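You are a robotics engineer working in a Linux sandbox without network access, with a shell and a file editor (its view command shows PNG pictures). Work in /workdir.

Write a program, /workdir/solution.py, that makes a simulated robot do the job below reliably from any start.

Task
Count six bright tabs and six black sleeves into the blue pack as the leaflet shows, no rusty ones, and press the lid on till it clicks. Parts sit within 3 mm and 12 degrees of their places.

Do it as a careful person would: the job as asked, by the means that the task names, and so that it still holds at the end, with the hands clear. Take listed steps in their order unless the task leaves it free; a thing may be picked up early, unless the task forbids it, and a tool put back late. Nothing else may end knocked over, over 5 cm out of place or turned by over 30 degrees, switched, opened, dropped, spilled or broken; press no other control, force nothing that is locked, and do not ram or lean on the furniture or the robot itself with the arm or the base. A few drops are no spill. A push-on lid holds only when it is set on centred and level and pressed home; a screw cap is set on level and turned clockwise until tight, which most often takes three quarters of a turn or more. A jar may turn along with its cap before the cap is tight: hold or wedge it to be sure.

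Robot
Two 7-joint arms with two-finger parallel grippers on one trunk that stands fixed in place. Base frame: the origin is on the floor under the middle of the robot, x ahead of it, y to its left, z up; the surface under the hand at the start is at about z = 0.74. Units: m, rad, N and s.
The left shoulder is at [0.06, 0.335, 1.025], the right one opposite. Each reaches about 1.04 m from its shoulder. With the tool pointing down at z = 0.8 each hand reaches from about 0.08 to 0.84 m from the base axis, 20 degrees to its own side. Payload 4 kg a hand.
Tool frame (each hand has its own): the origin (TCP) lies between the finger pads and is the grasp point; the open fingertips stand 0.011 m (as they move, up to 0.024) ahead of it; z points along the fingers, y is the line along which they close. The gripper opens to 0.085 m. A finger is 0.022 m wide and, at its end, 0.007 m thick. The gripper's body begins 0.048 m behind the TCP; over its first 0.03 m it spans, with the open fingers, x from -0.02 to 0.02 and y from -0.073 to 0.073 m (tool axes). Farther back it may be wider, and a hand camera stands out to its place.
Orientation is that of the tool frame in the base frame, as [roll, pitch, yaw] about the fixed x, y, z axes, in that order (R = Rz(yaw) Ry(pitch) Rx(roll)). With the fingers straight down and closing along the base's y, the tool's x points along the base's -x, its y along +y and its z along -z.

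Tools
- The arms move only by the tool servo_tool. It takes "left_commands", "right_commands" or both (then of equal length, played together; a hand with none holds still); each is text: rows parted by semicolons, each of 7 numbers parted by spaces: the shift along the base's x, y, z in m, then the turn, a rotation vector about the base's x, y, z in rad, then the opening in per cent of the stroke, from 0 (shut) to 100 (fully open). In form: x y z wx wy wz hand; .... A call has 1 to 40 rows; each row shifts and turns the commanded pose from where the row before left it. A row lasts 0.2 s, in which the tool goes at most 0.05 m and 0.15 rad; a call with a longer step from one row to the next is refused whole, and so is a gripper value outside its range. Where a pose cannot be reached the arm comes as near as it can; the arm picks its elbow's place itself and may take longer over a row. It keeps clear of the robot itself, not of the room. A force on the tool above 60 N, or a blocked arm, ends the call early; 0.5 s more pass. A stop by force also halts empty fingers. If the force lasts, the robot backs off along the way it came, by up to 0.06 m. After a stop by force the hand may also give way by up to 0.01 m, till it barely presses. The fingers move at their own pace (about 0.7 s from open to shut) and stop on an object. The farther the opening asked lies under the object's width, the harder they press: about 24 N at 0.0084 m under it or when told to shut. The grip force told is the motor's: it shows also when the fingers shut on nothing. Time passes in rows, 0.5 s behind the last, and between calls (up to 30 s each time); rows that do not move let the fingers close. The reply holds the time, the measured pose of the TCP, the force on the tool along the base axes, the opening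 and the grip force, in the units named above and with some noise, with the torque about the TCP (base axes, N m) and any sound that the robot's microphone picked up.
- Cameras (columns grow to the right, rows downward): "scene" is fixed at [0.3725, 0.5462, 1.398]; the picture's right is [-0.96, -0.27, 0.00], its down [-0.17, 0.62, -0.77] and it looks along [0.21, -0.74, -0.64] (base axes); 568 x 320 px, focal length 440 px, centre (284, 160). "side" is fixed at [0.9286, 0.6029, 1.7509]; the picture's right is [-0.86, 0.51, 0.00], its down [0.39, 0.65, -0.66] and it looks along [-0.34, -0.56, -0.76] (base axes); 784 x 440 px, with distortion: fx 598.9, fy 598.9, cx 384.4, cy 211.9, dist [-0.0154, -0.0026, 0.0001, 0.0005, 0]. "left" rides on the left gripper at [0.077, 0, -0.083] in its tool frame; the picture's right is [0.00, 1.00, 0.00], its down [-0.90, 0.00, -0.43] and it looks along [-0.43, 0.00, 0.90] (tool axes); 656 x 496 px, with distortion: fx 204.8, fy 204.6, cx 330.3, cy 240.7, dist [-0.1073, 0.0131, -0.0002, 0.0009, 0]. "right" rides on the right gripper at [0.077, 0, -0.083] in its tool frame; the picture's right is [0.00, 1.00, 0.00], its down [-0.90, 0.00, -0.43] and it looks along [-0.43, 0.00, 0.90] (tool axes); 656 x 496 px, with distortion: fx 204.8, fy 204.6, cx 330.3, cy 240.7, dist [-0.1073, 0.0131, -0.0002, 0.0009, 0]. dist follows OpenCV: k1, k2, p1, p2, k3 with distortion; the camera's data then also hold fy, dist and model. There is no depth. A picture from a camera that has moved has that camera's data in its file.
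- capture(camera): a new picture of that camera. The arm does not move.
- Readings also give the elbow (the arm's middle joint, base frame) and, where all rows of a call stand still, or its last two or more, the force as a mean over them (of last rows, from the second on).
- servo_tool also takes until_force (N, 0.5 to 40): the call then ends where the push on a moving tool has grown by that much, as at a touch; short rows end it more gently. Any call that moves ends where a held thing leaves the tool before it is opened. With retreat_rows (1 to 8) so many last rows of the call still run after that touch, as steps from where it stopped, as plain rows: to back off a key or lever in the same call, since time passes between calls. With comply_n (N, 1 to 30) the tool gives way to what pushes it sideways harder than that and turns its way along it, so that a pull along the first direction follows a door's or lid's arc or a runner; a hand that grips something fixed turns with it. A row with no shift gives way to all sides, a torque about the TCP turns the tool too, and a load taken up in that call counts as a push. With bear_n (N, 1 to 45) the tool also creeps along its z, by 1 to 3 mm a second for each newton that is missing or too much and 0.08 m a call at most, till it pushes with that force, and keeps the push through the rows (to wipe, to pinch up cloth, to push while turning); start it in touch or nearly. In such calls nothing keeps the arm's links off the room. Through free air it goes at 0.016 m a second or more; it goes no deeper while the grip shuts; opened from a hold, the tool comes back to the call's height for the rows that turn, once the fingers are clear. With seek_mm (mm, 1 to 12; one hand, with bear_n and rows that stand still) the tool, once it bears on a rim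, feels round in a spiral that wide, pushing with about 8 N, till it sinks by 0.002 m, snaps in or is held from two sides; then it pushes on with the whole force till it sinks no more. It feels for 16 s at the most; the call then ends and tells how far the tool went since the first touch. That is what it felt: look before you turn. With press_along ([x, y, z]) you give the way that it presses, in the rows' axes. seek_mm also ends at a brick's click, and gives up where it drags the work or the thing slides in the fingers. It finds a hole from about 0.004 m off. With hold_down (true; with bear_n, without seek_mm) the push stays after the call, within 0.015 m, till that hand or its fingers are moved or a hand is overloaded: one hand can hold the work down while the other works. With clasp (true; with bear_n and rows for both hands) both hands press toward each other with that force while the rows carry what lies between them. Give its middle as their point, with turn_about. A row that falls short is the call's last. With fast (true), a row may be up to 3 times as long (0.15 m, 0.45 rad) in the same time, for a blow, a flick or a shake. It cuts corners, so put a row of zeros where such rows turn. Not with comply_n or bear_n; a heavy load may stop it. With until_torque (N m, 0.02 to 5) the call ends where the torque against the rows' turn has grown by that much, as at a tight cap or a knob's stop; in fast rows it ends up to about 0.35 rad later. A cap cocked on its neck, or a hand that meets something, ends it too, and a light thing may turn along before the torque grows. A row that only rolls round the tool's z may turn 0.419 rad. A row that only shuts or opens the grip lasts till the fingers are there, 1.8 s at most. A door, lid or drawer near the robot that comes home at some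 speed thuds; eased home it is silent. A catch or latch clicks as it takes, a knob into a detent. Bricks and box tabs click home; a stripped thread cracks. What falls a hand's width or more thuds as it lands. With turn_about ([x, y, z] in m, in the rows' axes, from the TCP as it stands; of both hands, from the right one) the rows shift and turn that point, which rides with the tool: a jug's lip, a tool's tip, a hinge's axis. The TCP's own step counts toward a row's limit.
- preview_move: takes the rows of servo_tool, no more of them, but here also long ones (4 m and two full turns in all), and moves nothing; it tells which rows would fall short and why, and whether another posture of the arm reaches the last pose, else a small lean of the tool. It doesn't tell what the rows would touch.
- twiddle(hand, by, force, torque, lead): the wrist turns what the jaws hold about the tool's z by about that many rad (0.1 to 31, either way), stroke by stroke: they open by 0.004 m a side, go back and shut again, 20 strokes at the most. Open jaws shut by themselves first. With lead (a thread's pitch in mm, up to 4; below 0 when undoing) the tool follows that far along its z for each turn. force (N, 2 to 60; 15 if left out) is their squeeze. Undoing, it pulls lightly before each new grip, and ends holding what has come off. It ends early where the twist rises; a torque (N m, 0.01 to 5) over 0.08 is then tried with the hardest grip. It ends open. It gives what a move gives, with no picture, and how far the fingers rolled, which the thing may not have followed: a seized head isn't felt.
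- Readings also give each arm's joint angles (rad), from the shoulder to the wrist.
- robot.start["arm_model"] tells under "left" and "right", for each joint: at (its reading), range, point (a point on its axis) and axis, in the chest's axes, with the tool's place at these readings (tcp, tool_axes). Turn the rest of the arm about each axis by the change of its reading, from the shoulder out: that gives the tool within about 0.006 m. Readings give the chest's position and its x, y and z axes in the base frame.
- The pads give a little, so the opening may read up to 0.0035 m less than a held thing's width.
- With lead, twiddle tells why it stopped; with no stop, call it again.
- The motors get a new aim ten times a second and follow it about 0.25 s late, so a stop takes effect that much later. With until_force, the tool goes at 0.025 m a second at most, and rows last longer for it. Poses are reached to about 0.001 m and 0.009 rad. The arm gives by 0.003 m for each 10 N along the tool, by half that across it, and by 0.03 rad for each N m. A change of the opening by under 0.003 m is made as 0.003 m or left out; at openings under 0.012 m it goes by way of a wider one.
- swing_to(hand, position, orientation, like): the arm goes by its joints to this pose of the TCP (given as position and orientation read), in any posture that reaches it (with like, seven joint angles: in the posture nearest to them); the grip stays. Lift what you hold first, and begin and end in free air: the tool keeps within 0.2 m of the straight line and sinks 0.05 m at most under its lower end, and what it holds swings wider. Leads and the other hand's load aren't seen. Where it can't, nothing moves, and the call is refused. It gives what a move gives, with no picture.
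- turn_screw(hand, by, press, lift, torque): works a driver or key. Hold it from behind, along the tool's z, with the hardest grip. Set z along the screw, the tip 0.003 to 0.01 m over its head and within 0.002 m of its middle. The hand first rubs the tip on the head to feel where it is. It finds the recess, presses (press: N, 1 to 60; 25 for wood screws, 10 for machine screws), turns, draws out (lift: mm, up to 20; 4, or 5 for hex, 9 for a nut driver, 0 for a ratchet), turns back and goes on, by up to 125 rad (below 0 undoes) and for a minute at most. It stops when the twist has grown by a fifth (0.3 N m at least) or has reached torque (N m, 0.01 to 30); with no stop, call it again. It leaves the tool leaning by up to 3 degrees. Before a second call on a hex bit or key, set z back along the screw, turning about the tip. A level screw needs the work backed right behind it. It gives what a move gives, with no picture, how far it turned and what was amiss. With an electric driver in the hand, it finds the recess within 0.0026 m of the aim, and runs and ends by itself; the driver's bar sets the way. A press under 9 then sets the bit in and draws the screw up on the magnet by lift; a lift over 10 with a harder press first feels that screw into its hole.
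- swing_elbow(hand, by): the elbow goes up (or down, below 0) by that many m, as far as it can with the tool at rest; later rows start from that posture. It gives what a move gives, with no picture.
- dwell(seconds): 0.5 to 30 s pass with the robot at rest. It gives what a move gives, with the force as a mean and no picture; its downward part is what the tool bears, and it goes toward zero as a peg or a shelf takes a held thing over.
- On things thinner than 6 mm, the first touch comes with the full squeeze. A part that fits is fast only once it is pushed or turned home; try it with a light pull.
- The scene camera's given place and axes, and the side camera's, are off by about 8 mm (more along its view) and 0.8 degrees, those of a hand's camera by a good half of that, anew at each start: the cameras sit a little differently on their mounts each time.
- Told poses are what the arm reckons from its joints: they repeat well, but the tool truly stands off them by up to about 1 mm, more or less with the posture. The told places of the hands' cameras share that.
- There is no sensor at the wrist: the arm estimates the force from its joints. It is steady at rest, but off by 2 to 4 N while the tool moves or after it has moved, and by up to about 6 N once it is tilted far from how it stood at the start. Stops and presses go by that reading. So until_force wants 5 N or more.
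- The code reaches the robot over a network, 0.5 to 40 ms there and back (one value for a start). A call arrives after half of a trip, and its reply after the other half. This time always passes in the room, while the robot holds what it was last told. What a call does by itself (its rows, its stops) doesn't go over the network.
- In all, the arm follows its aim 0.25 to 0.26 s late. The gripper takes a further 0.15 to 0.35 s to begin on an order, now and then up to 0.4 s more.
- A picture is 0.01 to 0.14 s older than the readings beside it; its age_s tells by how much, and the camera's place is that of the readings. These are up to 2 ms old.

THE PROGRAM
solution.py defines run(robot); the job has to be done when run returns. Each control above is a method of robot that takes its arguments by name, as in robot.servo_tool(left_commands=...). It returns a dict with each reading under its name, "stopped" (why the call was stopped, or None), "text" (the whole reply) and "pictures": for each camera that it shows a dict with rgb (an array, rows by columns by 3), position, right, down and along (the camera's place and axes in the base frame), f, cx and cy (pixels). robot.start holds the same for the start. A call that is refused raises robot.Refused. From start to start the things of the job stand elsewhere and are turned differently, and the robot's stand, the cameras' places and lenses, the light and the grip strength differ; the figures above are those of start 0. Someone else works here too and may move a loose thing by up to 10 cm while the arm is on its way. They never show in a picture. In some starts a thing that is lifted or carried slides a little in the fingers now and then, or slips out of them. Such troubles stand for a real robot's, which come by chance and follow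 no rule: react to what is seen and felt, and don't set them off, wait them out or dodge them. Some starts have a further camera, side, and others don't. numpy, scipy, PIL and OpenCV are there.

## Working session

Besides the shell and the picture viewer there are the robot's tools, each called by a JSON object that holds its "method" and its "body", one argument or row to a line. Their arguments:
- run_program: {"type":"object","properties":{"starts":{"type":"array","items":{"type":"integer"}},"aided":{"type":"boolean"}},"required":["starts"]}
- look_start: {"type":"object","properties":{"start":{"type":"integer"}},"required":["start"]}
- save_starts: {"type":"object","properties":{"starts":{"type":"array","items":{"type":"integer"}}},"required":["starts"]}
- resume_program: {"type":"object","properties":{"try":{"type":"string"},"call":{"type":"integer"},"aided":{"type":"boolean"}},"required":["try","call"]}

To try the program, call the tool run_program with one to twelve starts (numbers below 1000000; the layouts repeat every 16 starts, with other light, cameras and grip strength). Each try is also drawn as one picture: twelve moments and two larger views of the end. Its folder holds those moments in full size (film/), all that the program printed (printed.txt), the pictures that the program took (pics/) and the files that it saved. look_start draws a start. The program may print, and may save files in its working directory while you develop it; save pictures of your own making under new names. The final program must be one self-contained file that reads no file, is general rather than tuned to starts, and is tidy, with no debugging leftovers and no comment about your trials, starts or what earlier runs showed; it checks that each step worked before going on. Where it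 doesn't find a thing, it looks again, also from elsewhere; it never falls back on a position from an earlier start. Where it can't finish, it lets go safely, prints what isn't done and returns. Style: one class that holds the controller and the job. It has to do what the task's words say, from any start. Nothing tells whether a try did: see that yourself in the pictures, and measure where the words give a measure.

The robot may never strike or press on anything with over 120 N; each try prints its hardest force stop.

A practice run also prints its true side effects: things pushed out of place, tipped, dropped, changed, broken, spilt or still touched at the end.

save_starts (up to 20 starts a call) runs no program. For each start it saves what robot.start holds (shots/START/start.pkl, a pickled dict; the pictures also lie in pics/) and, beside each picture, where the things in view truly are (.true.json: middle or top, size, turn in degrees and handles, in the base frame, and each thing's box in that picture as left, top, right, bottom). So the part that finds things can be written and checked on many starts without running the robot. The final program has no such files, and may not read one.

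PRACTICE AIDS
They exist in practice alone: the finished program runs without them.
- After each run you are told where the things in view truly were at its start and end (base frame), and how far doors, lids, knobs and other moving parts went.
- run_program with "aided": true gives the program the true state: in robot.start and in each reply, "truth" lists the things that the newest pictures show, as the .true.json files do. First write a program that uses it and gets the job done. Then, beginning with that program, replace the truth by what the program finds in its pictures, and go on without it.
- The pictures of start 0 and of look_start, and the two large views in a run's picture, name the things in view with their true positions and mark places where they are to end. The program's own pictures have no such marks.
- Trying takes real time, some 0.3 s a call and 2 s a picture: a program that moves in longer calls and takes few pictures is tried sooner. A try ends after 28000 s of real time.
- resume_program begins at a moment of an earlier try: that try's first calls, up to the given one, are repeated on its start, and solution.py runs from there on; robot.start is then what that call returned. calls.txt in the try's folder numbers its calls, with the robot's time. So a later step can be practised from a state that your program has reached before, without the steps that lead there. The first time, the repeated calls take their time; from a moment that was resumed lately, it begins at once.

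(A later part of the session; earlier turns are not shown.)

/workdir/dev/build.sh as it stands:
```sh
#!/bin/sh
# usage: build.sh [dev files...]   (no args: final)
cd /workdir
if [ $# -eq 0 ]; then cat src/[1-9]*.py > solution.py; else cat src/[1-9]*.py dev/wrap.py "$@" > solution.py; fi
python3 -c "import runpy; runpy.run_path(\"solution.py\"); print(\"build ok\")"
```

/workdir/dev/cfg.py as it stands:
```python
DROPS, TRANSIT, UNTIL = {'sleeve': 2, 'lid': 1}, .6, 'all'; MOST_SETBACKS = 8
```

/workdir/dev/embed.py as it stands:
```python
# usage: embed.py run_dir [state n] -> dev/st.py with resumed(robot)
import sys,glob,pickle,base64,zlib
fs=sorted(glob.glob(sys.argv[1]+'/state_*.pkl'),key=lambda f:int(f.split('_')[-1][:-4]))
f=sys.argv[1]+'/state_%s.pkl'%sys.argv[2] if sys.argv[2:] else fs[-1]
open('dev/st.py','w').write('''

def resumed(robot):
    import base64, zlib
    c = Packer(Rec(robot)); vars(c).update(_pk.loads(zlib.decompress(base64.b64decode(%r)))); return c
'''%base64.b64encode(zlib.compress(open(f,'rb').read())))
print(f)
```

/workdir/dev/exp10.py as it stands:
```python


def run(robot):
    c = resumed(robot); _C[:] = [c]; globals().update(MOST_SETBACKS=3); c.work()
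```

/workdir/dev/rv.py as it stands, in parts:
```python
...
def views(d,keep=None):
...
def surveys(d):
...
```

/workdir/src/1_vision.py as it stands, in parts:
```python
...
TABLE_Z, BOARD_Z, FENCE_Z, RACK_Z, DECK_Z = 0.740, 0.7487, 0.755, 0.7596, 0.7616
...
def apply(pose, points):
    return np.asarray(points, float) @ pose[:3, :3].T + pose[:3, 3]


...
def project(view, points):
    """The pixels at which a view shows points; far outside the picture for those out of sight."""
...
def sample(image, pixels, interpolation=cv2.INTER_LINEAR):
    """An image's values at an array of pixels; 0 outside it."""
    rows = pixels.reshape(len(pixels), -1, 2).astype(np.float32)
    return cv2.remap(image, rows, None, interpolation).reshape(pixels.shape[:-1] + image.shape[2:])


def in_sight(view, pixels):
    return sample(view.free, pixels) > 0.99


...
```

{"method": "resume_program", "body": {
  "try": "030_start8",
  "call": 578,
  "aided": true
}}

```text
start 8: the program crashed; ended at 834 s after 0 calls; force stops 0; side effects: none; picture: runs/032_start8/film.png
truly, at the start (base frame, m): bright steel tab middle [0.681, 0.189, 0.764], turned -94.0 degrees; black plastic sleeve middle [0.761, 0.214, 0.759], turned -133.0 degrees; black plastic sleeve middle [0.584, 0.213, 0.75], turned 67.0 degrees; black plastic sleeve middle [0.63, -0.209, 0.759], turned -84.0 degrees; black plastic sleeve middle [0.559, -0.284, 0.75], turned 54.0 degrees; bright steel tab middle [0.649, -0.252, 0.764], turned -94.0 degrees; black plastic sleeve middle [0.832, -0.049, 0.75], turned -48.0 degrees; black plastic sleeve middle [0.644, -0.328, 0.75], turned 35.0 degrees; bright steel tab middle [0.698, -0.273, 0.764], turned -94.0 degrees; clear pack lid middle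 [0.761, -0.056, 0.765], turned -94.0 degrees; rusty reject tab middle [0.703, -0.201, 0.764], turned -94.0 degrees; rusty reject tab middle [0.676, 0.117, 0.764], turned -94.0 degrees; blue pack middle [0.669, -0.05, 0.755], turned -94.0 degrees; counting work board middle [0.699, -0.052, 0.75], turned -94.0 degrees
truly, at the end (base frame, m): 
Traceback (most recent call last):
  File "solution.py", line 1694, in run
    c = resumed(robot); _C[:] = [c]; globals().update(MOST_SETBACKS=3); c.work()
        ^^^^^^^
NameError: name 'resumed' is not defined
```

```bash
cd /workdir && python3 dev/embed.py runs/030_start8 575 && sh dev/build.sh dev/main.py dev/st.py dev/exp10.py
```

```text
runs/030_start8/state_575.pkl
build ok
```

{"method": "resume_program", "body": {
  "try": "030_start8",
  "call": 575,
  "aided": true
}}

```text
start 8: the program ran to its end; ended at 1046 s after 145 calls; force stops 0; side effects: none; picture: runs/033_start8/film.png
truly, at the start (base frame, m): bright steel tab middle [0.681, 0.189, 0.764], turned -94.0 degrees; black plastic sleeve middle [0.761, 0.214, 0.759], turned -133.0 degrees; black plastic sleeve middle [0.584, 0.213, 0.75], turned 67.0 degrees; black plastic sleeve middle [0.63, -0.209, 0.759], turned -84.0 degrees; black plastic sleeve middle [0.559, -0.284, 0.75], turned 54.0 degrees; bright steel tab middle [0.649, -0.252, 0.764], turned -94.0 degrees; black plastic sleeve middle [0.832, -0.049, 0.75], turned -48.0 degrees; black plastic sleeve middle [0.644, -0.328, 0.75], turned 35.0 degrees; bright steel tab middle [0.698, -0.273, 0.764], turned -94.0 degrees; clear pack lid middle [0.761, -0.056, 0.765], turned -94.0 degrees; rusty reject tab middle [0.703, -0.201, 0.764], turned -94.0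 degrees; rusty reject tab middle [0.676, 0.117, 0.764], turned -94.0 degrees; blue pack middle [0.669, -0.05, 0.755], turned -94.0 degrees; counting work board middle [0.699, -0.052, 0.75], turned -94.0 degrees
truly, at the end (base frame, m): bright steel tab middle [0.684, -0.039, 0.765], turned -94.0 degrees; black plastic sleeve middle [0.656, -0.037, 0.762], turned -94.0 degrees; bright steel tab middle [0.686, -0.015, 0.765], turned -94.0 degrees; black plastic sleeve middle [0.66, 0.01, 0.762], turned -94.0 degrees; bright steel tab middle [0.687, 0.009, 0.765], turned -94.0 degrees; black plastic sleeve middle [0.652, -0.108, 0.762], turned -94.0 degrees; black plastic sleeve middle [0.655, -0.06, 0.762], turned 86.0 degrees; bright steel tab middle [0.679, -0.108, 0.765], turned -94.0 degrees; bright steel tab middle [0.683, -0.063, 0.765], turned -94.0 degrees; black plastic sleeve middle [0.654, -0.083, 0.762], turned -95.0 degrees; black plastic sleeve middle [0.658, -0.013, 0.762], turned 86.0 degrees; bright steel tab middle [0.681, -0.085, 0.765], turned -94.0 degrees; clear pack lid middle [0.669, -0.049, 0.768], turned -94.0 degrees; rusty reject tab middle [0.703, -0.201, 0.764], turned -94.0 degrees; rusty reject tab middle [0.676, 0.117, 0.764], turned -94.0 degrees; blue pack middle [0.669, -0.049, 0.755], turned -94.0 degrees
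Done: six tabs and six sleeves are packed, and the lid clicked.
```

```bash
cd /workdir && awk '/feels_lid_top/{p=1} p' runs/033_start8/log.txt | head -44 | cut -c1-170; ls runs/033_start8/film | head -20
```

```text
> feels_lid_top right cost0.8 lean0/0 (-42.8,-216.6,756.0,y2 s0.46)
> park left
  #44 servo l t=881.2 [0.4005, 0.2708, 1.0001] F [0.2, -2.7, -1.1] gap 0.0853 0.0   
  #45 servo r t=882.6 [0.4172, -0.214, 0.9664] F [0.4, -0.9, 0.8] gap 0.0 30.7   
  #46 servo r t=883.7 [0.4423, -0.1312, 0.9152] F [-0.5, -0.8, -0.7] gap 0.0 34.4   
  #47 servo r t=885.6 [0.4851, 0.0065, 0.8219] F [1.0, -2.8, -1.1] gap 0.0 34.7   
  #48 servo r t=886.7 [0.4853, 0.0066, 0.8123] F [0.6, -1.2, -0.6] gap 0.0 34.9   
  #49 servo r t=890.5 [0.485, 0.0068, 0.7834] F [-0.6, -2.5, -0.2] gap 0.0 34.4 {'until_force': 6}  
= left -0.3
  #50 servo r t=892.4 [0.4855, 0.0066, 0.8138] F [0.3, -0.1, -1.1] gap 0.0 34.5   
> turn_lid_over
> pick_lid left cost9.3 lean52/77 (-42.8,-216.6,756.0,y2 s0.46)
> park right
  #51 servo r t=894.8 [0.4161, -0.2152, 0.9657] F [0.0, -0.9, -1.4] gap 0.0 34.3   
  #52 servo r t=896.0 [0.3991, -0.27, 1.0] F [-0.6, -2.5, 0.6] gap 0.0 34.1   
  #53 servo l t=898.2 [0.4876, 0.0743, 0.839] F [-1.4, 0.3, 0.7] gap 0.08 0.1   
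  #54 capture left 
  #55 servo l t=899.4 [0.4875, 0.074, 0.8033] F [-0.4, -0.4, 0.6] gap 0.08 0.0   
  #56 capture left 
> pick left cost9.3 lean52/77 (-44.8,-216.6,757.0,y2 s0.46)
  #57 servo l t=901.3 [0.4883, 0.0762, 0.7905] F [-1.0, 0.5, 0.8] gap 0.08 0.1   
  #58 servo l t=903.4 [0.4891, 0.0761, 0.77] F [-0.9, 0.8, 1.5] gap 0.08 0.1 {'until_force': 6}  
= left 0.2
  #59 servo l t=905.8 [0.4887, 0.0764, 0.7703] F [-0.59, 0.03, 3.31] gap 0.0533 26.7   
= lid (-44.8,-216.6,757.0,y2 s0.46) (-43.1,-216.8,756,y1,t180)
  #60 servo l t=910.1 [0.5124, 0.0989, 0.9519] F [-1.6, 0.4, 0.2] gap 0.0533 26.1   
  #61 servo l t=913.4 [0.5349, 0.1207, 0.9439] F [-1.9, 1.9, 1.8] gap 0.0533 25.9   
> set_down left cost9.3 lean52/77 (-44.8,-216.6,757.0,y2 s0.46)
  #62 servo l t=914.9 [0.5351, 0.1207, 0.9643] F [-1.3, 1.0, -0.8] gap 0.0533 26.2   
  #63 servo l t=916.2 [0.5352, 0.1208, 0.8789] F [-1.4, 1.9, 1.3] gap 0.0533 25.8   
  #64 servo l t=920.0 [0.536, 0.1218, 0.8536] F [-1.4, 1.3, 1.8] gap 0.0533 25.9 {'until_force': 6} stopped in row 17 (left hand): FORCE 
= left -0.8
  #65 servo l t=921.7 [0.5361, 0.1219, 0.8536] F [-1.4, 1.4, 1.79] gap 0.0803 0.0   
  #66 servo l t=923.6 [0.5361, 0.1218, 0.8884] F [-1.6, 1.4, -0.5] gap 0.0803 0.1   
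> take_stock
> tour left
  #67 servo l t=927.1 [0.5738, 0.0721, 0.9305] F [-1.2, 1.1, 0.8] gap 0.0853 0.1   
  #68 servo l t=930.2 [0.614, 0.019, 0.9306] F [-1.3, -0.1, -0.1] gap 0.0853 0.0   
  #69 servo l t=933.8 [0.6602, -0.0422, 0.9313] F [-0.2, -0.6, 0.0] gap 0.0853 0.1   
  #70 servo l t=935.3 [0.6663, -0.0501, 0.8999] F [1.2, 0.2, -0.3] gap 0.0853 0.1   
  #71 capture left 
  #72 servo l t=937.2 [0.7976, -0.0586, 0.8991] F [-0.6, -1.0, -1.3] gap 0.0853 0.1   
  #73 capture left 
  #74 servo l t=939.8 [0.8125, 0.1408, 0.9003] F [-0.1, -0.3, 0.0] gap 0.0853 0.1   
00_0s.png
01_38s.png
02_84s.png
03_121s.png
04_173s.png
05_241s.png
06_376s.png
07_519s.png
08_640s.png
09_751s.png
10_930s.png
11_1046s.png
```

View /workdir/runs/033_start8/film.png

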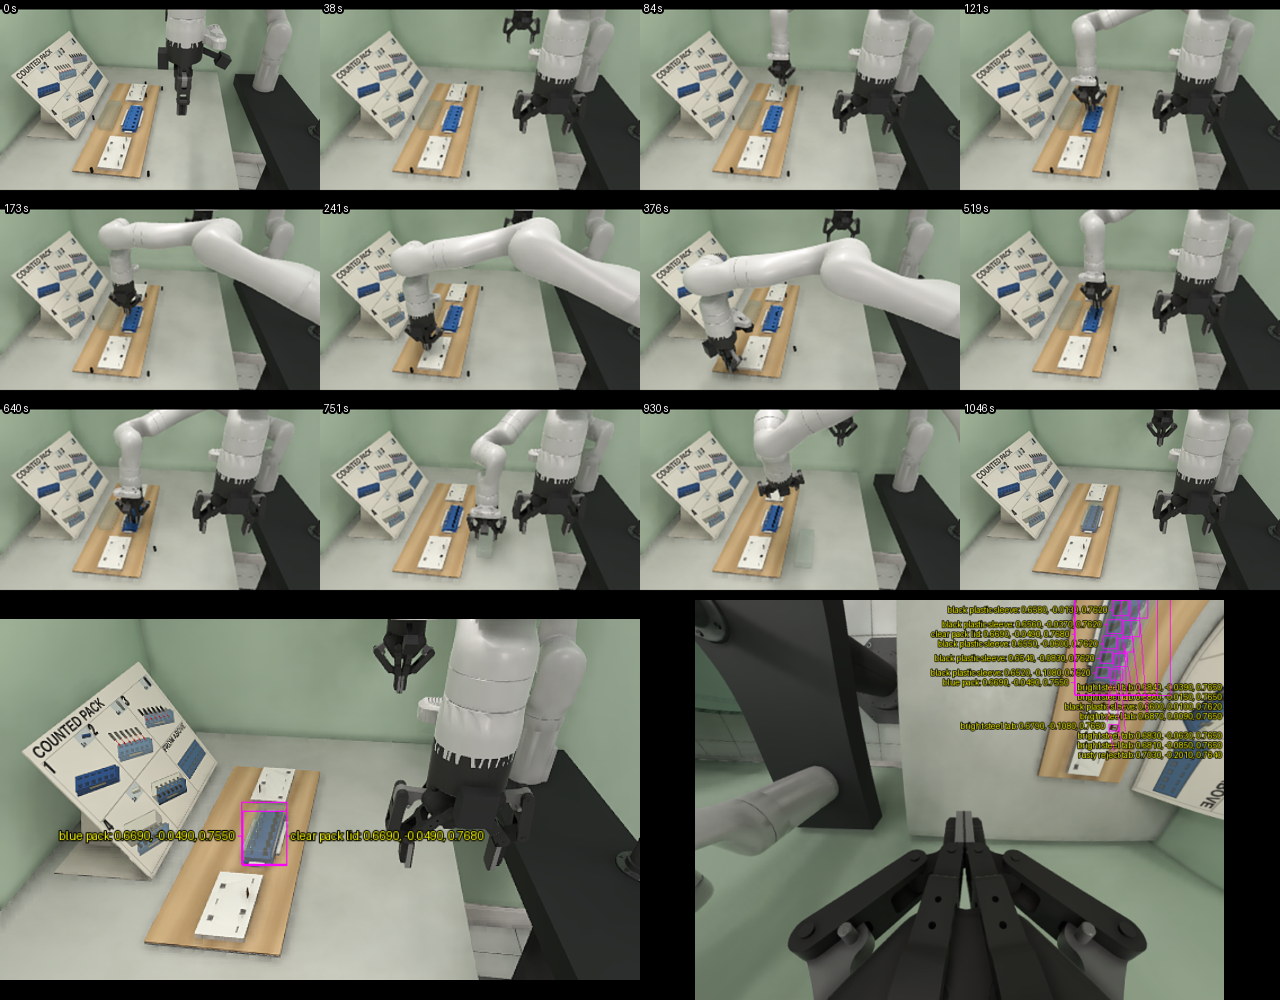

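```bash
cd /workdir && cat > dev/t70.py <<'E'
exec(open('dev/rv.py').read())
for d in sorted(glob.glob('runs/025_start*'))+['runs/030_start13','runs/030_start14']:
    ns,st=surveys(d)[0]; V=views(d,set(ns[:12]))
    out=[]
    for v in list(V.values())[:3]:
        vs=np.arange(-.5,-.2,.002); P=apply(st.board,np.c_[vs*0,vs,vs*0+TABLE_Z]); px=project(v,P); g=sample(v.grey,px)
        out.append(vs[np.argmax(np.abs(np.diff(g))*in_sight(v,px)[1:])].round(3))
    print(d,out)
E
python3 dev/t70.py; echo "DROPS, TRANSIT, UNTIL = {'tab': 2}, .6, 'tabs'; MOST_SETBACKS = 8" > dev/cfg.py; sh dev/build.sh dev/main.py dev/drop.py dev/cfg.py; rm -rf dev/src_033; cp -r src dev/src_033
```

```text
runs/025_start65 [np.float64(-0.224), np.float64(-0.22), np.float64(-0.5)]
runs/025_start66 [np.float64(-0.216), np.float64(-0.216), np.float64(-0.5)]
runs/025_start67 [np.float64(-0.206), np.float64(-0.214), np.float64(-0.5)]
runs/025_start68 [np.float64(-0.204), np.float64(-0.5), np.float64(-0.5)]
runs/025_start69 [np.float64(-0.206), np.float64(-0.204), np.float64(-0.5)]
runs/025_start70 [np.float64(-0.224), np.float64(-0.214), np.float64(-0.5)]
runs/025_start71 [np.float64(-0.21), np.float64(-0.222), np.float64(-0.5)]
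runs/025_start72 [np.float64(-0.5), np.float64(-0.204), np.float64(-0.5)]
runs/025_start73 [np.float64(-0.5), np.float64(-0.5), np.float64(-0.5)]
runs/025_start74 [np.float64(-0.5), np.float64(-0.204), np.float64(-0.5)]
runs/025_start75 [np.float64(-0.216), np.float64(-0.206), np.float64(-0.5)]
runs/025_start76 [np.float64(-0.216), np.float64(-0.208), np.float64(-0.5)]
runs/030_start13 [np.float64(-0.222), np.float64(-0.222), np.float64(-0.5)]
runs/030_start14 [np.float64(-0.21), np.float64(-0.208), np.float64(-0.5)]
build ok
```

{"method": "run_program", "body": {
  "starts": [77,78,79,80,81,82,83,84],
  "aided": true
}}

```text
start 77: the program ran to its end; ended at 1100 s after 624 calls; force stops 0; side effects: none; picture: runs/034_start77/film.png
truly, at the start (base frame, m): black plastic sleeve middle [0.754, 0.088, 0.759], turned 129.0 degrees; black plastic sleeve middle [0.518, 0.024, 0.75], turned -90.0 degrees; black plastic sleeve middle [0.591, 0.09, 0.759], turned -39.0 degrees; black plastic sleeve middle [0.781, -0.238, 0.759], turned -12.0 degrees; black plastic sleeve middle [0.616, -0.206, 0.759], turned 94.0 degrees; black plastic sleeve middle [0.563, -0.173, 0.75], turned -64.0 degrees; clear pack lid middle [0.773, -0.097, 0.765], turned -105.0 degrees; blue pack middle [0.637, -0.005, 0.755], turned -84.0 degrees; counting work board middle [0.667, -0.001, 0.75], turned -84.0 degrees
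truly, at the end (base frame, m): bright steel tab middle [0.605, 0.232, 0.764], turned -84.0 degrees; black plastic sleeve middle [0.754, 0.088, 0.759], turned 129.0 degrees; bright steel tab middle [0.617, 0.125, 0.764], turned -84.0 degrees; black plastic sleeve middle [0.518, 0.024, 0.75], turned -90.0 degrees; bright steel tab middle [0.661, 0.184, 0.764], turned -84.0 degrees; black plastic sleeve middle [0.591, 0.09, 0.759], turned -39.0 degrees; black plastic sleeve middle [0.781, -0.238, 0.759], turned -12.0 degrees; bright steel tab middle [0.655, -0.096, 0.749], turned -86.0 degrees; bright steel tab middle [0.653, -0.014, 0.765], turned -84.0 degrees; black plastic sleeve middle [0.616, -0.206, 0.759], turned 94.0 degrees; black plastic sleeve middle [0.563, -0.173, 0.75], turned -64.0 degrees; bright steel tab middle [0.707, -0.219, 0.764], turned -84.0 degrees; clear pack lid middle [0.773, -0.097, 0.765], turned -105.0 degrees; rusty reject tab middle [0.613, 0.161, 0.764], turned -84.0 degrees; rusty reject tab middle [0.698, -0.148, 0.764], turned -84.0 degrees; blue pack middle [0.637, -0.004, 0.755], turned -83.0 degrees
Setback: dropped on purpose.
Setback: dropped on purpose.
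Setback: the fallen tab isn't where it was.
Setback: the fallen tab isn't where it was.
Setback: the fallen tab isn't where it was.
Setback: the fallen tab isn't where it was.
Setback: the fallen tab isn't where it was.
Setback: the fallen tab isn't where it was.
Setback: the fallen tab isn't where it was.
Not done: 5 tabs and 6 sleeves are missing from the pack, and the lid isn't pressed on.
cpu 213

start 78: the program ran to its end; ended at 326 s after 197 calls; force stops 0; side effects: none; picture: runs/034_start78/film.png
truly, at the start (base frame, m): black plastic sleeve middle [0.52, 0.233, 0.75], turned -85.0 degrees; black plastic sleeve middle [0.523, 0.2, 0.759], turned 135.0 degrees; black plastic sleeve middle [0.546, -0.158, 0.759], turned 28.0 degrees; black plastic sleeve middle [0.567, -0.359, 0.75], turned -67.0 degrees; bright steel tab middle [0.566, -0.227, 0.764], turned -93.0 degrees; bright steel tab middle [0.564, -0.263, 0.764], turned -93.0 degrees; black plastic sleeve middle [0.707, -0.06, 0.759], turned 169.0 degrees; black plastic sleeve middle [0.68, 0.042, 0.759], turned 39.0 degrees; bright steel tab middle [0.613, -0.283, 0.764], turned -93.0 degrees; clear pack lid middle [0.511, 0.022, 0.765], turned 88.0 degrees; blue pack middle [0.579, -0.06, 0.755], turned -93.0 degrees; rusty reject tab middle [0.616, -0.211, 0.764], turned -93.0 degrees; counting work board middle [0.608, -0.062, 0.75], turned -93.0 degrees; counted pack leaflet middle [0.844, -0.051, 0.873], turned -92.0 degrees
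truly, at the end (base frame, m): bright steel tab middle [0.592, -0.05, 0.765], turned 88.0 degrees; black plastic sleeve middle [0.52, 0.233, 0.75], turned -85.0 degrees; bright steel tab middle [0.58, 0.071, 0.764], turned -93.0 degrees; black plastic sleeve middle [0.523, 0.2, 0.759], turned 135.0 degrees; bright steel tab middle [0.632, 0.122, 0.764], turned -93.0 degrees; black plastic sleeve middle [0.546, -0.158, 0.759], turned 28.0 degrees; black plastic sleeve middle [0.567, -0.359, 0.75], turned -67.0 degrees; bright steel tab middle [0.566, -0.227, 0.764], turned -93.0 degrees; bright steel tab middle [0.564, -0.263, 0.764], turned -93.0 degrees; black plastic sleeve middle [0.707, -0.06, 0.759], turned 169.0 degrees; black plastic sleeve middle [0.68, 0.042, 0.759], turned 39.0 degrees; bright steel tab middle [0.613, -0.283, 0.764], turned -93.0 degrees; clear pack lid middle [0.511, 0.022, 0.765], turned 88.0 degrees; rusty reject tab middle [0.616, -0.211, 0.764], turned -93.0 degrees; rusty reject tab middle [0.581, 0.107, 0.764], turned -93.0 degrees; blue pack middle [0.578, -0.061, 0.755], turned -93.0 degrees
Setback: dropped on purpose.
Setback: the left arm fell short.
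Setback: the left arm fell short.
Setback: the left arm fell short.
Setback: the left arm fell short.
Setback: the left arm fell short.
Setback: the left arm fell short.
Setback: the left arm fell short.
Setback: the left arm fell short.
Setback: the left arm fell short.
Setback: the left arm fell short.
Setback: the left arm fell short.
Not done: the hands aren't clear.
Not done: 6 tabs and 6 sleeves are missing from the pack, and the lid isn't pressed on.
cpu 50

start 79: the program ran to its end; ended at 1184 s after 637 calls; force stops 0; side effects: none; picture: runs/034_start79/film.png
truly, at the start (base frame, m): bright steel tab middle [0.582, 0.148, 0.764], turned -90.0 degrees; black plastic sleeve middle [0.656, 0.191, 0.75], turned 158.0 degrees; black plastic sleeve middle [0.541, 0.003, 0.759], turned -5.0 degrees; black plastic sleeve middle [0.676, -0.081, 0.759], turned 92.0 degrees; black plastic sleeve middle [0.581, -0.373, 0.744], turned -155.0 degrees; black plastic sleeve middle [0.481, -0.135, 0.75], turned 153.0 degrees; black plastic sleeve middle [0.74, 0.012, 0.75], turned -20.0 degrees; clear pack lid middle [0.705, -0.21, 0.765], turned -113.0 degrees; blue pack middle [0.585, -0.091, 0.755], turned -90.0 degrees; counting work board middle [0.615, -0.091, 0.75], turned -90.0 degrees
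truly, at the end (base frame, m): black plastic sleeve middle [0.656, 0.191, 0.75], turned 158.0 degrees; bright steel tab middle [0.581, 0.04, 0.764], turned -91.0 degrees; black plastic sleeve middle [0.541, 0.003, 0.759], turned -5.0 degrees; bright steel tab middle [0.632, 0.094, 0.764], turned -90.0 degrees; black plastic sleeve middle [0.676, -0.081, 0.759], turned 92.0 degrees; black plastic sleeve middle [0.581, -0.373, 0.744], turned -155.0 degrees; bright steel tab middle [0.597, -0.103, 0.765], turned -90.0 degrees; bright steel tab middle [0.578, -0.294, 0.764], turned -90.0 degrees; black plastic sleeve middle [0.481, -0.135, 0.75], turned 153.0 degrees; black plastic sleeve middle [0.74, 0.012, 0.75], turned -20.0 degrees; bright steel tab middle [0.628, -0.312, 0.764], turned -90.0 degrees; clear pack lid middle [0.705, -0.21, 0.765], turned -113.0 degrees; rusty reject tab middle [0.629, -0.24, 0.764], turned -91.0 degrees; rusty reject tab middle [0.582, 0.076, 0.764], turned -90.0 degrees; blue pack middle [0.584, -0.09, 0.755], turned -91.0 degrees; counting work board middle [0.615, -0.091, 0.75], turned -91.0 degrees
Setback: dropped on purpose.
Setback: the fallen tab isn't where it was.
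Setback: the fallen tab isn't where it was.
Setback: the fallen tab isn't where it was.
Setback: the fallen tab isn't where it was.
Setback: the fallen tab isn't where it was.
Setback: the fallen tab isn't where it was.
Setback: the fallen tab isn't where it was.
Setback: dropped on purpose.
Not done: 5 tabs and 6 sleeves are missing from the pack, and the lid isn't pressed on.
cpu 246

start 80: the program ran to its end; ended at 1350 s after 845 calls; force stops 0; side effects: none; picture: runs/034_start80/film.png
truly, at the start (base frame, m): bright steel tab middle [0.616, 0.158, 0.764], turned -93.0 degrees; black plastic sleeve middle [0.746, 0.126, 0.759], turned 126.0 degrees; bright steel tab middle [0.61, 0.051, 0.764], turned -93.0 degrees; black plastic sleeve middle [0.511, -0.006, 0.75], turned -22.0 degrees; bright steel tab middle [0.663, 0.102, 0.764], turned -93.0 degrees; black plastic sleeve middle [0.579, 0.149, 0.759], turned -87.0 degrees; black plastic sleeve middle [0.761, -0.034, 0.75], turned -63.0 degrees; black plastic sleeve middle [0.56, -0.292, 0.759], turned -106.0 degrees; black plastic sleeve middle [0.524, -0.158, 0.759], turned -37.0 degrees; clear pack lid middle [0.715, -0.155, 0.765], turned -112.0 degrees; rusty reject tab middle [0.612, 0.086, 0.764], turned -93.0 degrees; blue pack middle [0.607, -0.081, 0.755], turned -93.0 degrees; counting work board middle [0.637, -0.082, 0.75], turned -93.0 degrees
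truly, at the end (base frame, m): bright steel tab middle [0.568, 0.062, 0.765], turned -106.0 degrees; black plastic sleeve middle [0.727, 0.201, 0.759], turned 113.0 degrees; bright steel tab middle [0.563, 0.039, 0.765], turned -106.0 degrees; black plastic sleeve middle [0.453, 0.025, 0.75], turned -4.0 degrees; bright steel tab middle [0.574, 0.085, 0.765], turned -106.0 degrees; black plastic sleeve middle [0.57, 0.263, 0.759], turned -100.0 degrees; black plastic sleeve middle [0.761, -0.034, 0.75], turned -63.0 degrees; bright steel tab middle [0.541, -0.072, 0.749], turned 161.0 degrees; bright steel tab middle [0.547, -0.006, 0.765], turned -106.0 degrees; black plastic sleeve middle [0.45, -0.163, 0.759], turned -119.0 degrees; black plastic sleeve middle [0.446, -0.024, 0.759], turned -49.0 degrees; bright steel tab middle [0.554, 0.017, 0.765], turned -106.0 degrees; clear pack lid middle [0.424, 0.081, 0.756], turned -94.0 degrees; rusty reject tab middle [0.586, 0.195, 0.764], turned -107.0 degrees; rusty reject tab middle [0.546, -0.123, 0.764], turned -107.0 degrees; blue pack middle [0.545, 0.032, 0.755], turned -106.0 degrees
Setback: dropped on purpose.
Setback: the fallen tab isn't where it was.
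Setback: the work board isn't where it was.
Setback: no bright tab was found within reach.
Setback: the right arm fell short.
Setback: the right arm fell short.
Setback: no bright tab was found within reach.
Setback: no bright tab was found within reach.
Setback: the right arm fell short.
Not done: 1 tabs and 6 sleeves are missing from the pack, and the lid isn't pressed on.
cpu 166

start 81: the program ran to its end; ended at 682 s after 414 calls; force stops 0; side effects: none; picture: runs/034_start81/film.png
truly, at the start (base frame, m): bright steel tab middle [0.587, 0.211, 0.764], turned -86.0 degrees; black plastic sleeve middle [0.694, 0.15, 0.759], turned 138.0 degrees; bright steel tab middle [0.594, 0.103, 0.764], turned -86.0 degrees; black plastic sleeve middle [0.519, 0.13, 0.759], turned 156.0 degrees; bright steel tab middle [0.641, 0.16, 0.764], turned -86.0 degrees; black plastic sleeve middle [0.509, -0.04, 0.75], turned 109.0 degrees; black plastic sleeve middle [0.757, -0.089, 0.75], turned 66.0 degrees; bright steel tab middle [0.613, -0.194, 0.764], turned -86.0 degrees; bright steel tab middle [0.616, -0.23, 0.764], turned -86.0 degrees; black plastic sleeve middle [0.743, -0.212, 0.759], turned -94.0 degrees; black plastic sleeve middle [0.541, -0.137, 0.759], turned 25.0 degrees; bright steel tab middle [0.667, -0.245, 0.764], turned -86.0 degrees; clear pack lid middle [0.713, 0.008, 0.765], turned -84.0 degrees; rusty reject tab middle [0.592, 0.139, 0.764], turned -86.0 degrees; rusty reject tab middle [0.662, -0.173, 0.764], turned -86.0 degrees; blue pack middle [0.608, -0.027, 0.755], turned -86.0 degrees
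truly, at the end (base frame, m): bright steel tab middle [0.62, -0.014, 0.765], turned 94.0 degrees; black plastic sleeve middle [0.694, 0.15, 0.759], turned 138.0 degrees; bright steel tab middle [0.618, 0.01, 0.765], turned -86.0 degrees; black plastic sleeve middle [0.519, 0.13, 0.759], turned 156.0 degrees; bright steel tab middle [0.618, 0.033, 0.765], turned -86.0 degrees; black plastic sleeve middle [0.509, -0.04, 0.75], turned 109.0 degrees; black plastic sleeve middle [0.757, -0.089, 0.75], turned 66.0 degrees; bright steel tab middle [0.623, -0.037, 0.765], turned -86.0 degrees; bright steel tab middle [0.625, -0.061, 0.765], turned -86.0 degrees; black plastic sleeve middle [0.743, -0.212, 0.759], turned -94.0 degrees; black plastic sleeve middle [0.541, -0.137, 0.759], turned 25.0 degrees; bright steel tab middle [0.626, -0.085, 0.765], turned -86.0 degrees; clear pack lid middle [0.683, 0.002, 0.765], turned -84.0 degrees; rusty reject tab middle [0.592, 0.139, 0.764], turned -86.0 degrees; rusty reject tab middle [0.662, -0.173, 0.764], turned -86.0 degrees; blue pack middle [0.608, -0.027, 0.755], turned -86.0 degrees
Setback: dropped on purpose.
Setback: dropped on purpose.
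Done: six tabs and six sleeves are packed, and the lid clicked.
cpu 83

start 82: the program ran to its end; ended at 1031 s after 546 calls; force stops 0; side effects: none; picture: runs/034_start82/film.png
truly, at the start (base frame, m): bright steel tab middle [0.575, 0.194, 0.764], turned -91.0 degrees; black plastic sleeve middle [0.501, -0.038, 0.759], turned 55.0 degrees; bright steel tab middle [0.572, 0.086, 0.764], turned -91.0 degrees; black plastic sleeve middle [0.501, 0.131, 0.759], turned 77.0 degrees; bright steel tab middle [0.623, 0.139, 0.764], turned -91.0 degrees; black plastic sleeve middle [0.52, 0.099, 0.759], turned -126.0 degrees; black plastic sleeve middle [0.595, 0.059, 0.759], turned -71.0 degrees; bright steel tab middle [0.566, -0.212, 0.764], turned -91.0 degrees; black plastic sleeve middle [0.519, -0.258, 0.759], turned 94.0 degrees; black plastic sleeve middle [0.747, -0.114, 0.75], turned 22.0 degrees; bright steel tab middle [0.615, -0.267, 0.764], turned -91.0 degrees; clear pack lid middle [0.673, -0.006, 0.765], turned 71.0 degrees; rusty reject tab middle [0.573, 0.122, 0.764], turned -91.0 degrees; rusty reject tab middle [0.616, -0.195, 0.764], turned -91.0 degrees; blue pack middle [0.575, -0.045, 0.755], turned -91.0 degrees; counting work board middle [0.604, -0.046, 0.75], turned -91.0 degrees
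truly, at the end (base frame, m): bright steel tab middle [0.591, -0.011, 0.765], turned -91.0 degrees; black plastic sleeve middle [0.501, -0.038, 0.759], turned 55.0 degrees; bright steel tab middle [0.59, -0.034, 0.765], turned -91.0 degrees; black plastic sleeve middle [0.501, 0.131, 0.759], turned 77.0 degrees; bright steel tab middle [0.591, 0.012, 0.765], turned -91.0 degrees; black plastic sleeve middle [0.52, 0.099, 0.759], turned -126.0 degrees; black plastic sleeve middle [0.595, 0.059, 0.759], turned -71.0 degrees; bright steel tab middle [0.588, -0.104, 0.765], turned -91.0 degrees; bright steel tab middle [0.59, -0.058, 0.765], turned -91.0 degrees; black plastic sleeve middle [0.519, -0.258, 0.759], turned 94.0 degrees; black plastic sleeve middle [0.747, -0.114, 0.75], turned 22.0 degrees; bright steel tab middle [0.589, -0.082, 0.765], turned -92.0 degrees; clear pack lid middle [0.432, 0.059, 0.756], turned 89.0 degrees; rusty reject tab middle [0.573, 0.122, 0.764], turned -91.0 degrees; rusty reject tab middle [0.616, -0.195, 0.764], turned -91.0 degrees; blue pack middle [0.576, -0.046, 0.755], turned -91.0 degrees
Setback: dropped on purpose.
Setback: no bright tab was found within reach.
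Done: six tabs and six sleeves are packed, and the lid clicked.
cpu 198

start 83: the program ran to its end; ended at 677 s after 428 calls; force stops 0; side effects: none; picture: runs/034_start83/film.png
truly, at the start (base frame, m): bright steel tab middle [0.587, 0.246, 0.764], turned -88.0 degrees; black plastic sleeve middle [0.717, 0.15, 0.759], turned 0.0 degrees; bright steel tab middle [0.59, 0.138, 0.764], turned -88.0 degrees; black plastic sleeve middle [0.541, 0.19, 0.759], turned 26.0 degrees; bright steel tab middle [0.638, 0.193, 0.764], turned -88.0 degrees; black plastic sleeve middle [0.693, 0.137, 0.759], turned -17.0 degrees; black plastic sleeve middle [0.666, 0.183, 0.759], turned -100.0 degrees; bright steel tab middle [0.598, -0.16, 0.764], turned -88.0 degrees; bright steel tab middle [0.599, -0.196, 0.764], turned -88.0 degrees; black plastic sleeve middle [0.693, -0.245, 0.759], turned 47.0 degrees; black plastic sleeve middle [0.541, -0.211, 0.759], turned -29.0 degrees; bright steel tab middle [0.649, -0.213, 0.764], turned -88.0 degrees; clear pack lid middle [0.739, -0.085, 0.765], turned 84.0 degrees; rusty reject tab middle [0.589, 0.174, 0.764], turned -88.0 degrees; rusty reject tab middle [0.647, -0.141, 0.764], turned -88.0 degrees; blue pack middle [0.598, 0.007, 0.755], turned -88.0 degrees
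truly, at the end (base frame, m): bright steel tab middle [0.612, 0.021, 0.765], turned -89.0 degrees; black plastic sleeve middle [0.717, 0.15, 0.759], turned 0.0 degrees; bright steel tab middle [0.612, 0.044, 0.765], turned -88.0 degrees; black plastic sleeve middle [0.541, 0.19, 0.759], turned 26.0 degrees; bright steel tab middle [0.611, 0.068, 0.765], turned -88.0 degrees; black plastic sleeve middle [0.693, 0.137, 0.759], turned -17.0 degrees; black plastic sleeve middle [0.666, 0.183, 0.759], turned -100.0 degrees; bright steel tab middle [0.614, -0.027, 0.765], turned -88.0 degrees; bright steel tab middle [0.614, -0.003, 0.765], turned -88.0 degrees; black plastic sleeve middle [0.693, -0.245, 0.759], turned 47.0 degrees; black plastic sleeve middle [0.541, -0.211, 0.759], turned -29.0 degrees; bright steel tab middle [0.615, -0.05, 0.765], turned -88.0 degrees; clear pack lid middle [0.739, -0.085, 0.765], turned 84.0 degrees; rusty reject tab middle [0.589, 0.174, 0.764], turned -88.0 degrees; rusty reject tab middle [0.647, -0.141, 0.764], turned -88.0 degrees; blue pack middle [0.599, 0.008, 0.755], turned -88.0 degrees
Setback: dropped on purpose.
Setback: dropped on purpose.
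Done: six tabs and six sleeves are packed, and the lid clicked.
cpu 81

start 84: the program ran to its end; ended at 2713 s after 1529 calls; force stops 0; side effects: none; picture: runs/034_start84/film.png
truly, at the start (base frame, m): black plastic sleeve middle [0.781, 0.182, 0.75], turned -172.0 degrees; black plastic sleeve middle [0.835, 0.04, 0.744], turned 83.0 degrees; black plastic sleeve middle [0.606, -0.131, 0.759], turned -149.0 degrees; black plastic sleeve middle [0.617, -0.217, 0.759], turned -86.0 degrees; bright steel tab middle [0.639, -0.283, 0.764], turned -97.0 degrees; bright steel tab middle [0.635, -0.318, 0.764], turned -97.0 degrees; black plastic sleeve middle [0.623, -0.06, 0.759], turned -27.0 degrees; black plastic sleeve middle [0.708, -0.021, 0.759], turned -9.0 degrees; bright steel tab middle [0.683, -0.342, 0.764], turned -97.0 degrees; clear pack lid middle [0.767, -0.228, 0.765], turned -108.0 degrees; rusty reject tab middle [0.691, -0.27, 0.764], turned -97.0 degrees; blue pack middle [0.663, -0.117, 0.755], turned -97.0 degrees; counting work board middle [0.693, -0.121, 0.75], turned -97.0 degrees
truly, at the end (base frame, m): bright steel tab middle [0.681, -0.085, 0.765], turned -97.0 degrees; black plastic sleeve middle [0.781, 0.182, 0.75], turned -172.0 degrees; bright steel tab middle [0.679, -0.109, 0.765], turned -97.0 degrees; black plastic sleeve middle [0.835, 0.04, 0.744], turned 83.0 degrees; bright steel tab middle [0.684, -0.061, 0.765], turned -97.0 degrees; black plastic sleeve middle [0.606, -0.131, 0.759], turned -149.0 degrees; black plastic sleeve middle [0.617, -0.217, 0.759], turned -86.0 degrees; bright steel tab middle [0.676, -0.132, 0.765], turned -97.0 degrees; bright steel tab middle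 [0.672, -0.155, 0.765], turned -97.0 degrees; black plastic sleeve middle [0.623, -0.06, 0.759], turned -27.0 degrees; black plastic sleeve middle [0.708, -0.021, 0.759], turned -9.0 degrees; bright steel tab middle [0.67, -0.178, 0.765], turned -97.0 degrees; clear pack lid middle [0.767, -0.228, 0.765], turned -108.0 degrees; rusty reject tab middle [0.691, -0.27, 0.764], turned -97.0 degrees; blue pack middle [0.663, -0.118, 0.755], turned -97.0 degrees; counting work board middle [0.693, -0.121, 0.75], turned -97.0 degrees
Setback: dropped on purpose.
Setback: the fingers found nothing.
Setback: dropped on purpose.
Setback: the fallen tab isn't where it was.
Setback: the fallen tab isn't where it was.
Setback: the fingers met something on their way down.
Setback: the fingers found nothing.
Done: six tabs and six sleeves are packed, and the lid clicked.
cpu 440
```

```bash
cd /workdir && cat dev/show2.sh; for s in 77 79 80; do echo "--- $s"; sh dev/show2.sh 034_start$s | head -24 | cut -c1-160; done; echo; grep -B14 -m1 'fell short' runs/034_start78/log.txt | cut -c1-200
```

```text
#!/bin/sh
# recovery-only log
grep -n -v '^  #' runs/$1/log.txt | sed -n '/!!/,$p' | grep -v ':> \(step\|pack_part\|park\|tour\|refit\|look_for\|let_go\|take_stock\|insert\|set_down\|rescue\|look_down\)' | grep -v '= refit\|= dropped' | sed 's/\(= stock [bR]* [01]*\).*fallen/\1/; s/ L1.00//g; s/ s0.00//; s/\.[0-9],/,/g' | awk '/= left/{printf " [%s]", $3; next} /> slide/{sub(/^[0-9]*:/,""); printf " %s", $0; next} {printf "\n%s", substr($0,1,130)}END{print ""}' | grep -v 'pick.*lean\([0-9]*\)/\1 .*,76[34],y\|= packed' | awk '{k=$0; sub(/^[0-9]*:/,"",k); gsub(/ s[0-9.]*/,"",k); if(!(k in seen)||k~/dropped|slipped/)print; seen[k]=1}'
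--- 77

72:!! step dropped on purpose
123:= stock bRbbbbRb 000000000000 None
136:!! step dropped on purpose
187:= stock bRbbbRb 000000000000 (87,-11,752,y93 L0.94 s1.04)
200:= flat None (85,-11,755,y0,t116) > slide right n7 to (100,-33,752,y93 L0.94) [-0.9]
258:= stock bRbbbRb 000000000000 (93,-22,750,y87 s2.04)
271:= flat (93,-22,749,y90 s0.34) (92,-22,749,y-3,t90) > slide right n50 to (55,-107,749,y-90) [0.3]
292:= flat None 
293:!! step the fallen tab isn't where it was
355:= flat (93,-22,749,y90 s0.33) (92,-22,749,y-3,t90) > slide right n53 to (55,-107,749,y-90) [0.2]
427:= stock bRbbbRb 000000000000 (93,-22,749,y-93 s2.05)
439:= flat (93,-22,749,y90 s0.33) (92,-22,749,y-3,t90) > slide right n49 to (55,-107,749,y-90) [0.3]
507:= stock bRbbbRb 000000000000 (93,-22,750,y-92 s2.07)
519:= flat (93,-22,749,y90 s0.34) (92,-22,749,y-3,t90) > slide right n53 to (55,-107,749,y-90) [0.3]
586:= stock bRbbbRb 000000000000 (94,-23,751,y-92 L0.81 s2.14)
598:= flat (93,-22,749,y90 s0.34) (92,-22,749,y-3,t90) > slide right n46 to (107,-107,749,y-90) [0.1]
668:= stock bRbbbRb 000000000000 (92,-22,749,y88 s2.09)
680:= flat (93,-23,749,y86 s0.33) (92,-22,749,y-3,t90)
783:= stock bRbbRb 000100000000 (93,-22,750,y89 s2.08)
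795:= flat (93,-22,749,y90 s0.34) (92,-22,749,y-3,t90) > slide right n50 to (55,-107,749,y-90) [0.2]
--- 79

67:!! step dropped on purpose
113:= stock bRbbbRb 000000000000 (101,-21,749,y-21 s2.22)
125:= flat (100,-20,749,y162 s0.32) (100,-20,749,y71,t90) > slide right n16 to (101,-80,749,y162) [-0.1]
145:= flat None 
146:!! step the fallen tab isn't where it was
190:= stock bRbbbRb 000000000000 (100,-46,749,y-10 s2.49)
202:= flat (100,-46,749,y170 s0.31) (101,-45,749,y79,t90) > slide right n55 to (4,-107,749,y-90) [2.8]
269:= stock bRbbbRb 000000000000 (100,-46,749,y168 s2.50)
281:= flat (100,-46,749,y170 s0.31) (101,-45,749,y79,t90) > slide right n51 to (4,-107,749,y-90) [2.8]
347:= stock bRbbbRb 000000000000 (91,-54,750,y-172 L0.99 s2.96)
359:= flat (91,-54,749,y-174 s0.39) (90,-53,749,y95,t90) > slide right n44 to (7,-107,749,y-90) [-1.1]
426:= stock bRbbbRb 000000000000 (90,-64,749,y177 s3.38)
438:= flat (91,-64,749,y174 s0.34) (90,-63,749,y85,t90) > slide right n47 to (7,-107,749,y-90) [-1.1]
504:= stock bRbbbRb 000000000000 (69,-84,749,y25 s3.60)
516:= flat (70,-85,749,y-154 s0.36) (68,-83,749,y115,t90) > slide right n34 to (4,-107,749,y-90) [-0.7]
584:= stock bRbbbRb 000000000000 (22,-90,749,y41 s3.51)
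596:= flat (23,-90,749,y-138 s0.36) (21,-89,749,y130,t90) > slide right n19 to (0,-107,749,y-90) [-0.8]
616:= flat None (6,-99,749,y152,t90)
661:= stock bRbbbRb 000000000000 (7,-100,749,y-117 s3.23)
673:= flat (8,-101,749,y-114 s0.33) (6,-99,749,y152,t90) > slide right n10 to (4,-107,749,y-90) [-1.1]
693:= flat (5,-102,749,y-106 s0.31) (4,-101,749,y164,t90) > slide right n8 to (0,-107,749,y-90) [-1.1]
713:= flat (3,-104,749,y-98 s0.35) (1,-104,749,y169,t90) > slide right n8 to (4,-107,749,y-90) [-0.9]
733:= flat (2,-108,749,y-102 s0.34) (2,-107,749,y171,t90) > slide right n10 to (4,-107,749,y-90) [-0.9]
--- 80

68:!! step dropped on purpose
115:= stock bRbbbRb 000000000000 (94,-6,749,y-173 L0.99 s2.40)
127:= flat (94,-6,749,y6 s0.37) (94,-6,749,y-83,t90)
243:= flat (94,-7,749,y6 s0.36) (94,-6,749,y-83,t90)
327:= flat (93,-6,749,y10 s0.30) (94,-6,749,y-83,t90)
328:> make_room no bright tab was found within reach
329:> pick_lid right cost0.7 lean0/0 (67,81,765,y-18 s0.84)
334:> pick right cost0.7 lean0/0 (67,81,765,y-18 s0.84) [-0.8]
341:= lid (67,81,765,y-18 s0.84) (68,82,765,y-19,t0) [0.2]
361:= flat (94,-6,749,y6 s0.31) (94,-6,749,y-83,t90) > slide right n8 to (101,20,749,y6) [-0.4]
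383:= flat (96,5,749,y6 s0.35) (96,6,749,y-83,t90) > slide right n5 to (101,20,749,y6) [-0.9]
403:= flat (98,9,749,y10 s0.33) (98,11,749,y-83,t90) > slide right n23 to (101,-80,749,y10) [-0.8]
424:= flat (104,-64,749,y2 s0.34) (104,-63,749,y272,t90) > slide right n54 to (-19,-107,749,y-90) [-0.3]
445:= flat None (-4,-95,749,y254,t90)
446:!! step the fallen tab isn't where it was
484:!! take_stock the work board isn't where it was
588:= stock RR 111110000000 None
591:!! step no bright tab was found within reach
665:!! take_stock the right arm fell short

  #156 servo l t=284.7 [0.5746, -0.023, 0.8308] F [0.6, -1.9, 0.9] gap 0.0108 28.7   
  #157 servo l t=286.1 [0.5726, -0.049, 0.8165] F [0.8, -3.7, 2.6] gap 0.0108 28.2   
  #158 servo l t=287.2 [0.5734, -0.0485, 0.8045] F [0.3, -4.0, 2.8] gap 0.0108 28.6   
  #159 servo l t=290.7 [0.5731, -0.049, 0.7867] F [-1.0, -1.3, 7.2] gap 0.0104 28.6 {'until_force': 6}  
= left 0.1
  #160 servo l t=292.6 [0.573, -0.0491, 0.7867] F [-0.22, -0.97, 2.56] gap 0.0155 0.1   
  #161 servo l t=294.6 [0.5734, -0.0479, 0.8185] F [0.7, -1.1, 0.8] gap 0.0155 0.1   
  #162 servo l t=295.5 [0.573, -0.0492, 0.8214] F [0.2, -2.1, 1.8] gap 0.0155 0.0   
> tour left
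  #163 servo l t=297.4 [0.5735, -0.0497, 0.8311] F [0.3, -2.1, 0.5] gap 0.0853 0.0   
  #164 servo l t=300.1 [0.5739, -0.0504, 0.8307] F [0.5, -1.2, 0.1] gap 0.0853 0.0   
  #165 servo l t=301.0 [0.5747, -0.0491, 0.8305] F [-0.2, -2.0, 0.4] gap 0.0853 0.1   
  #166 servo l t=302.0 [0.5742, -0.0487, 0.8308] F [1.9, -1.6, -0.2] gap 0.0853 0.0   
  #167 servo l t=302.7 [0.5743, -0.0489, 0.8305] F [1.9, -1.7, -0.2] gap 0.0853 0.1   
!! step the left arm fell short
```

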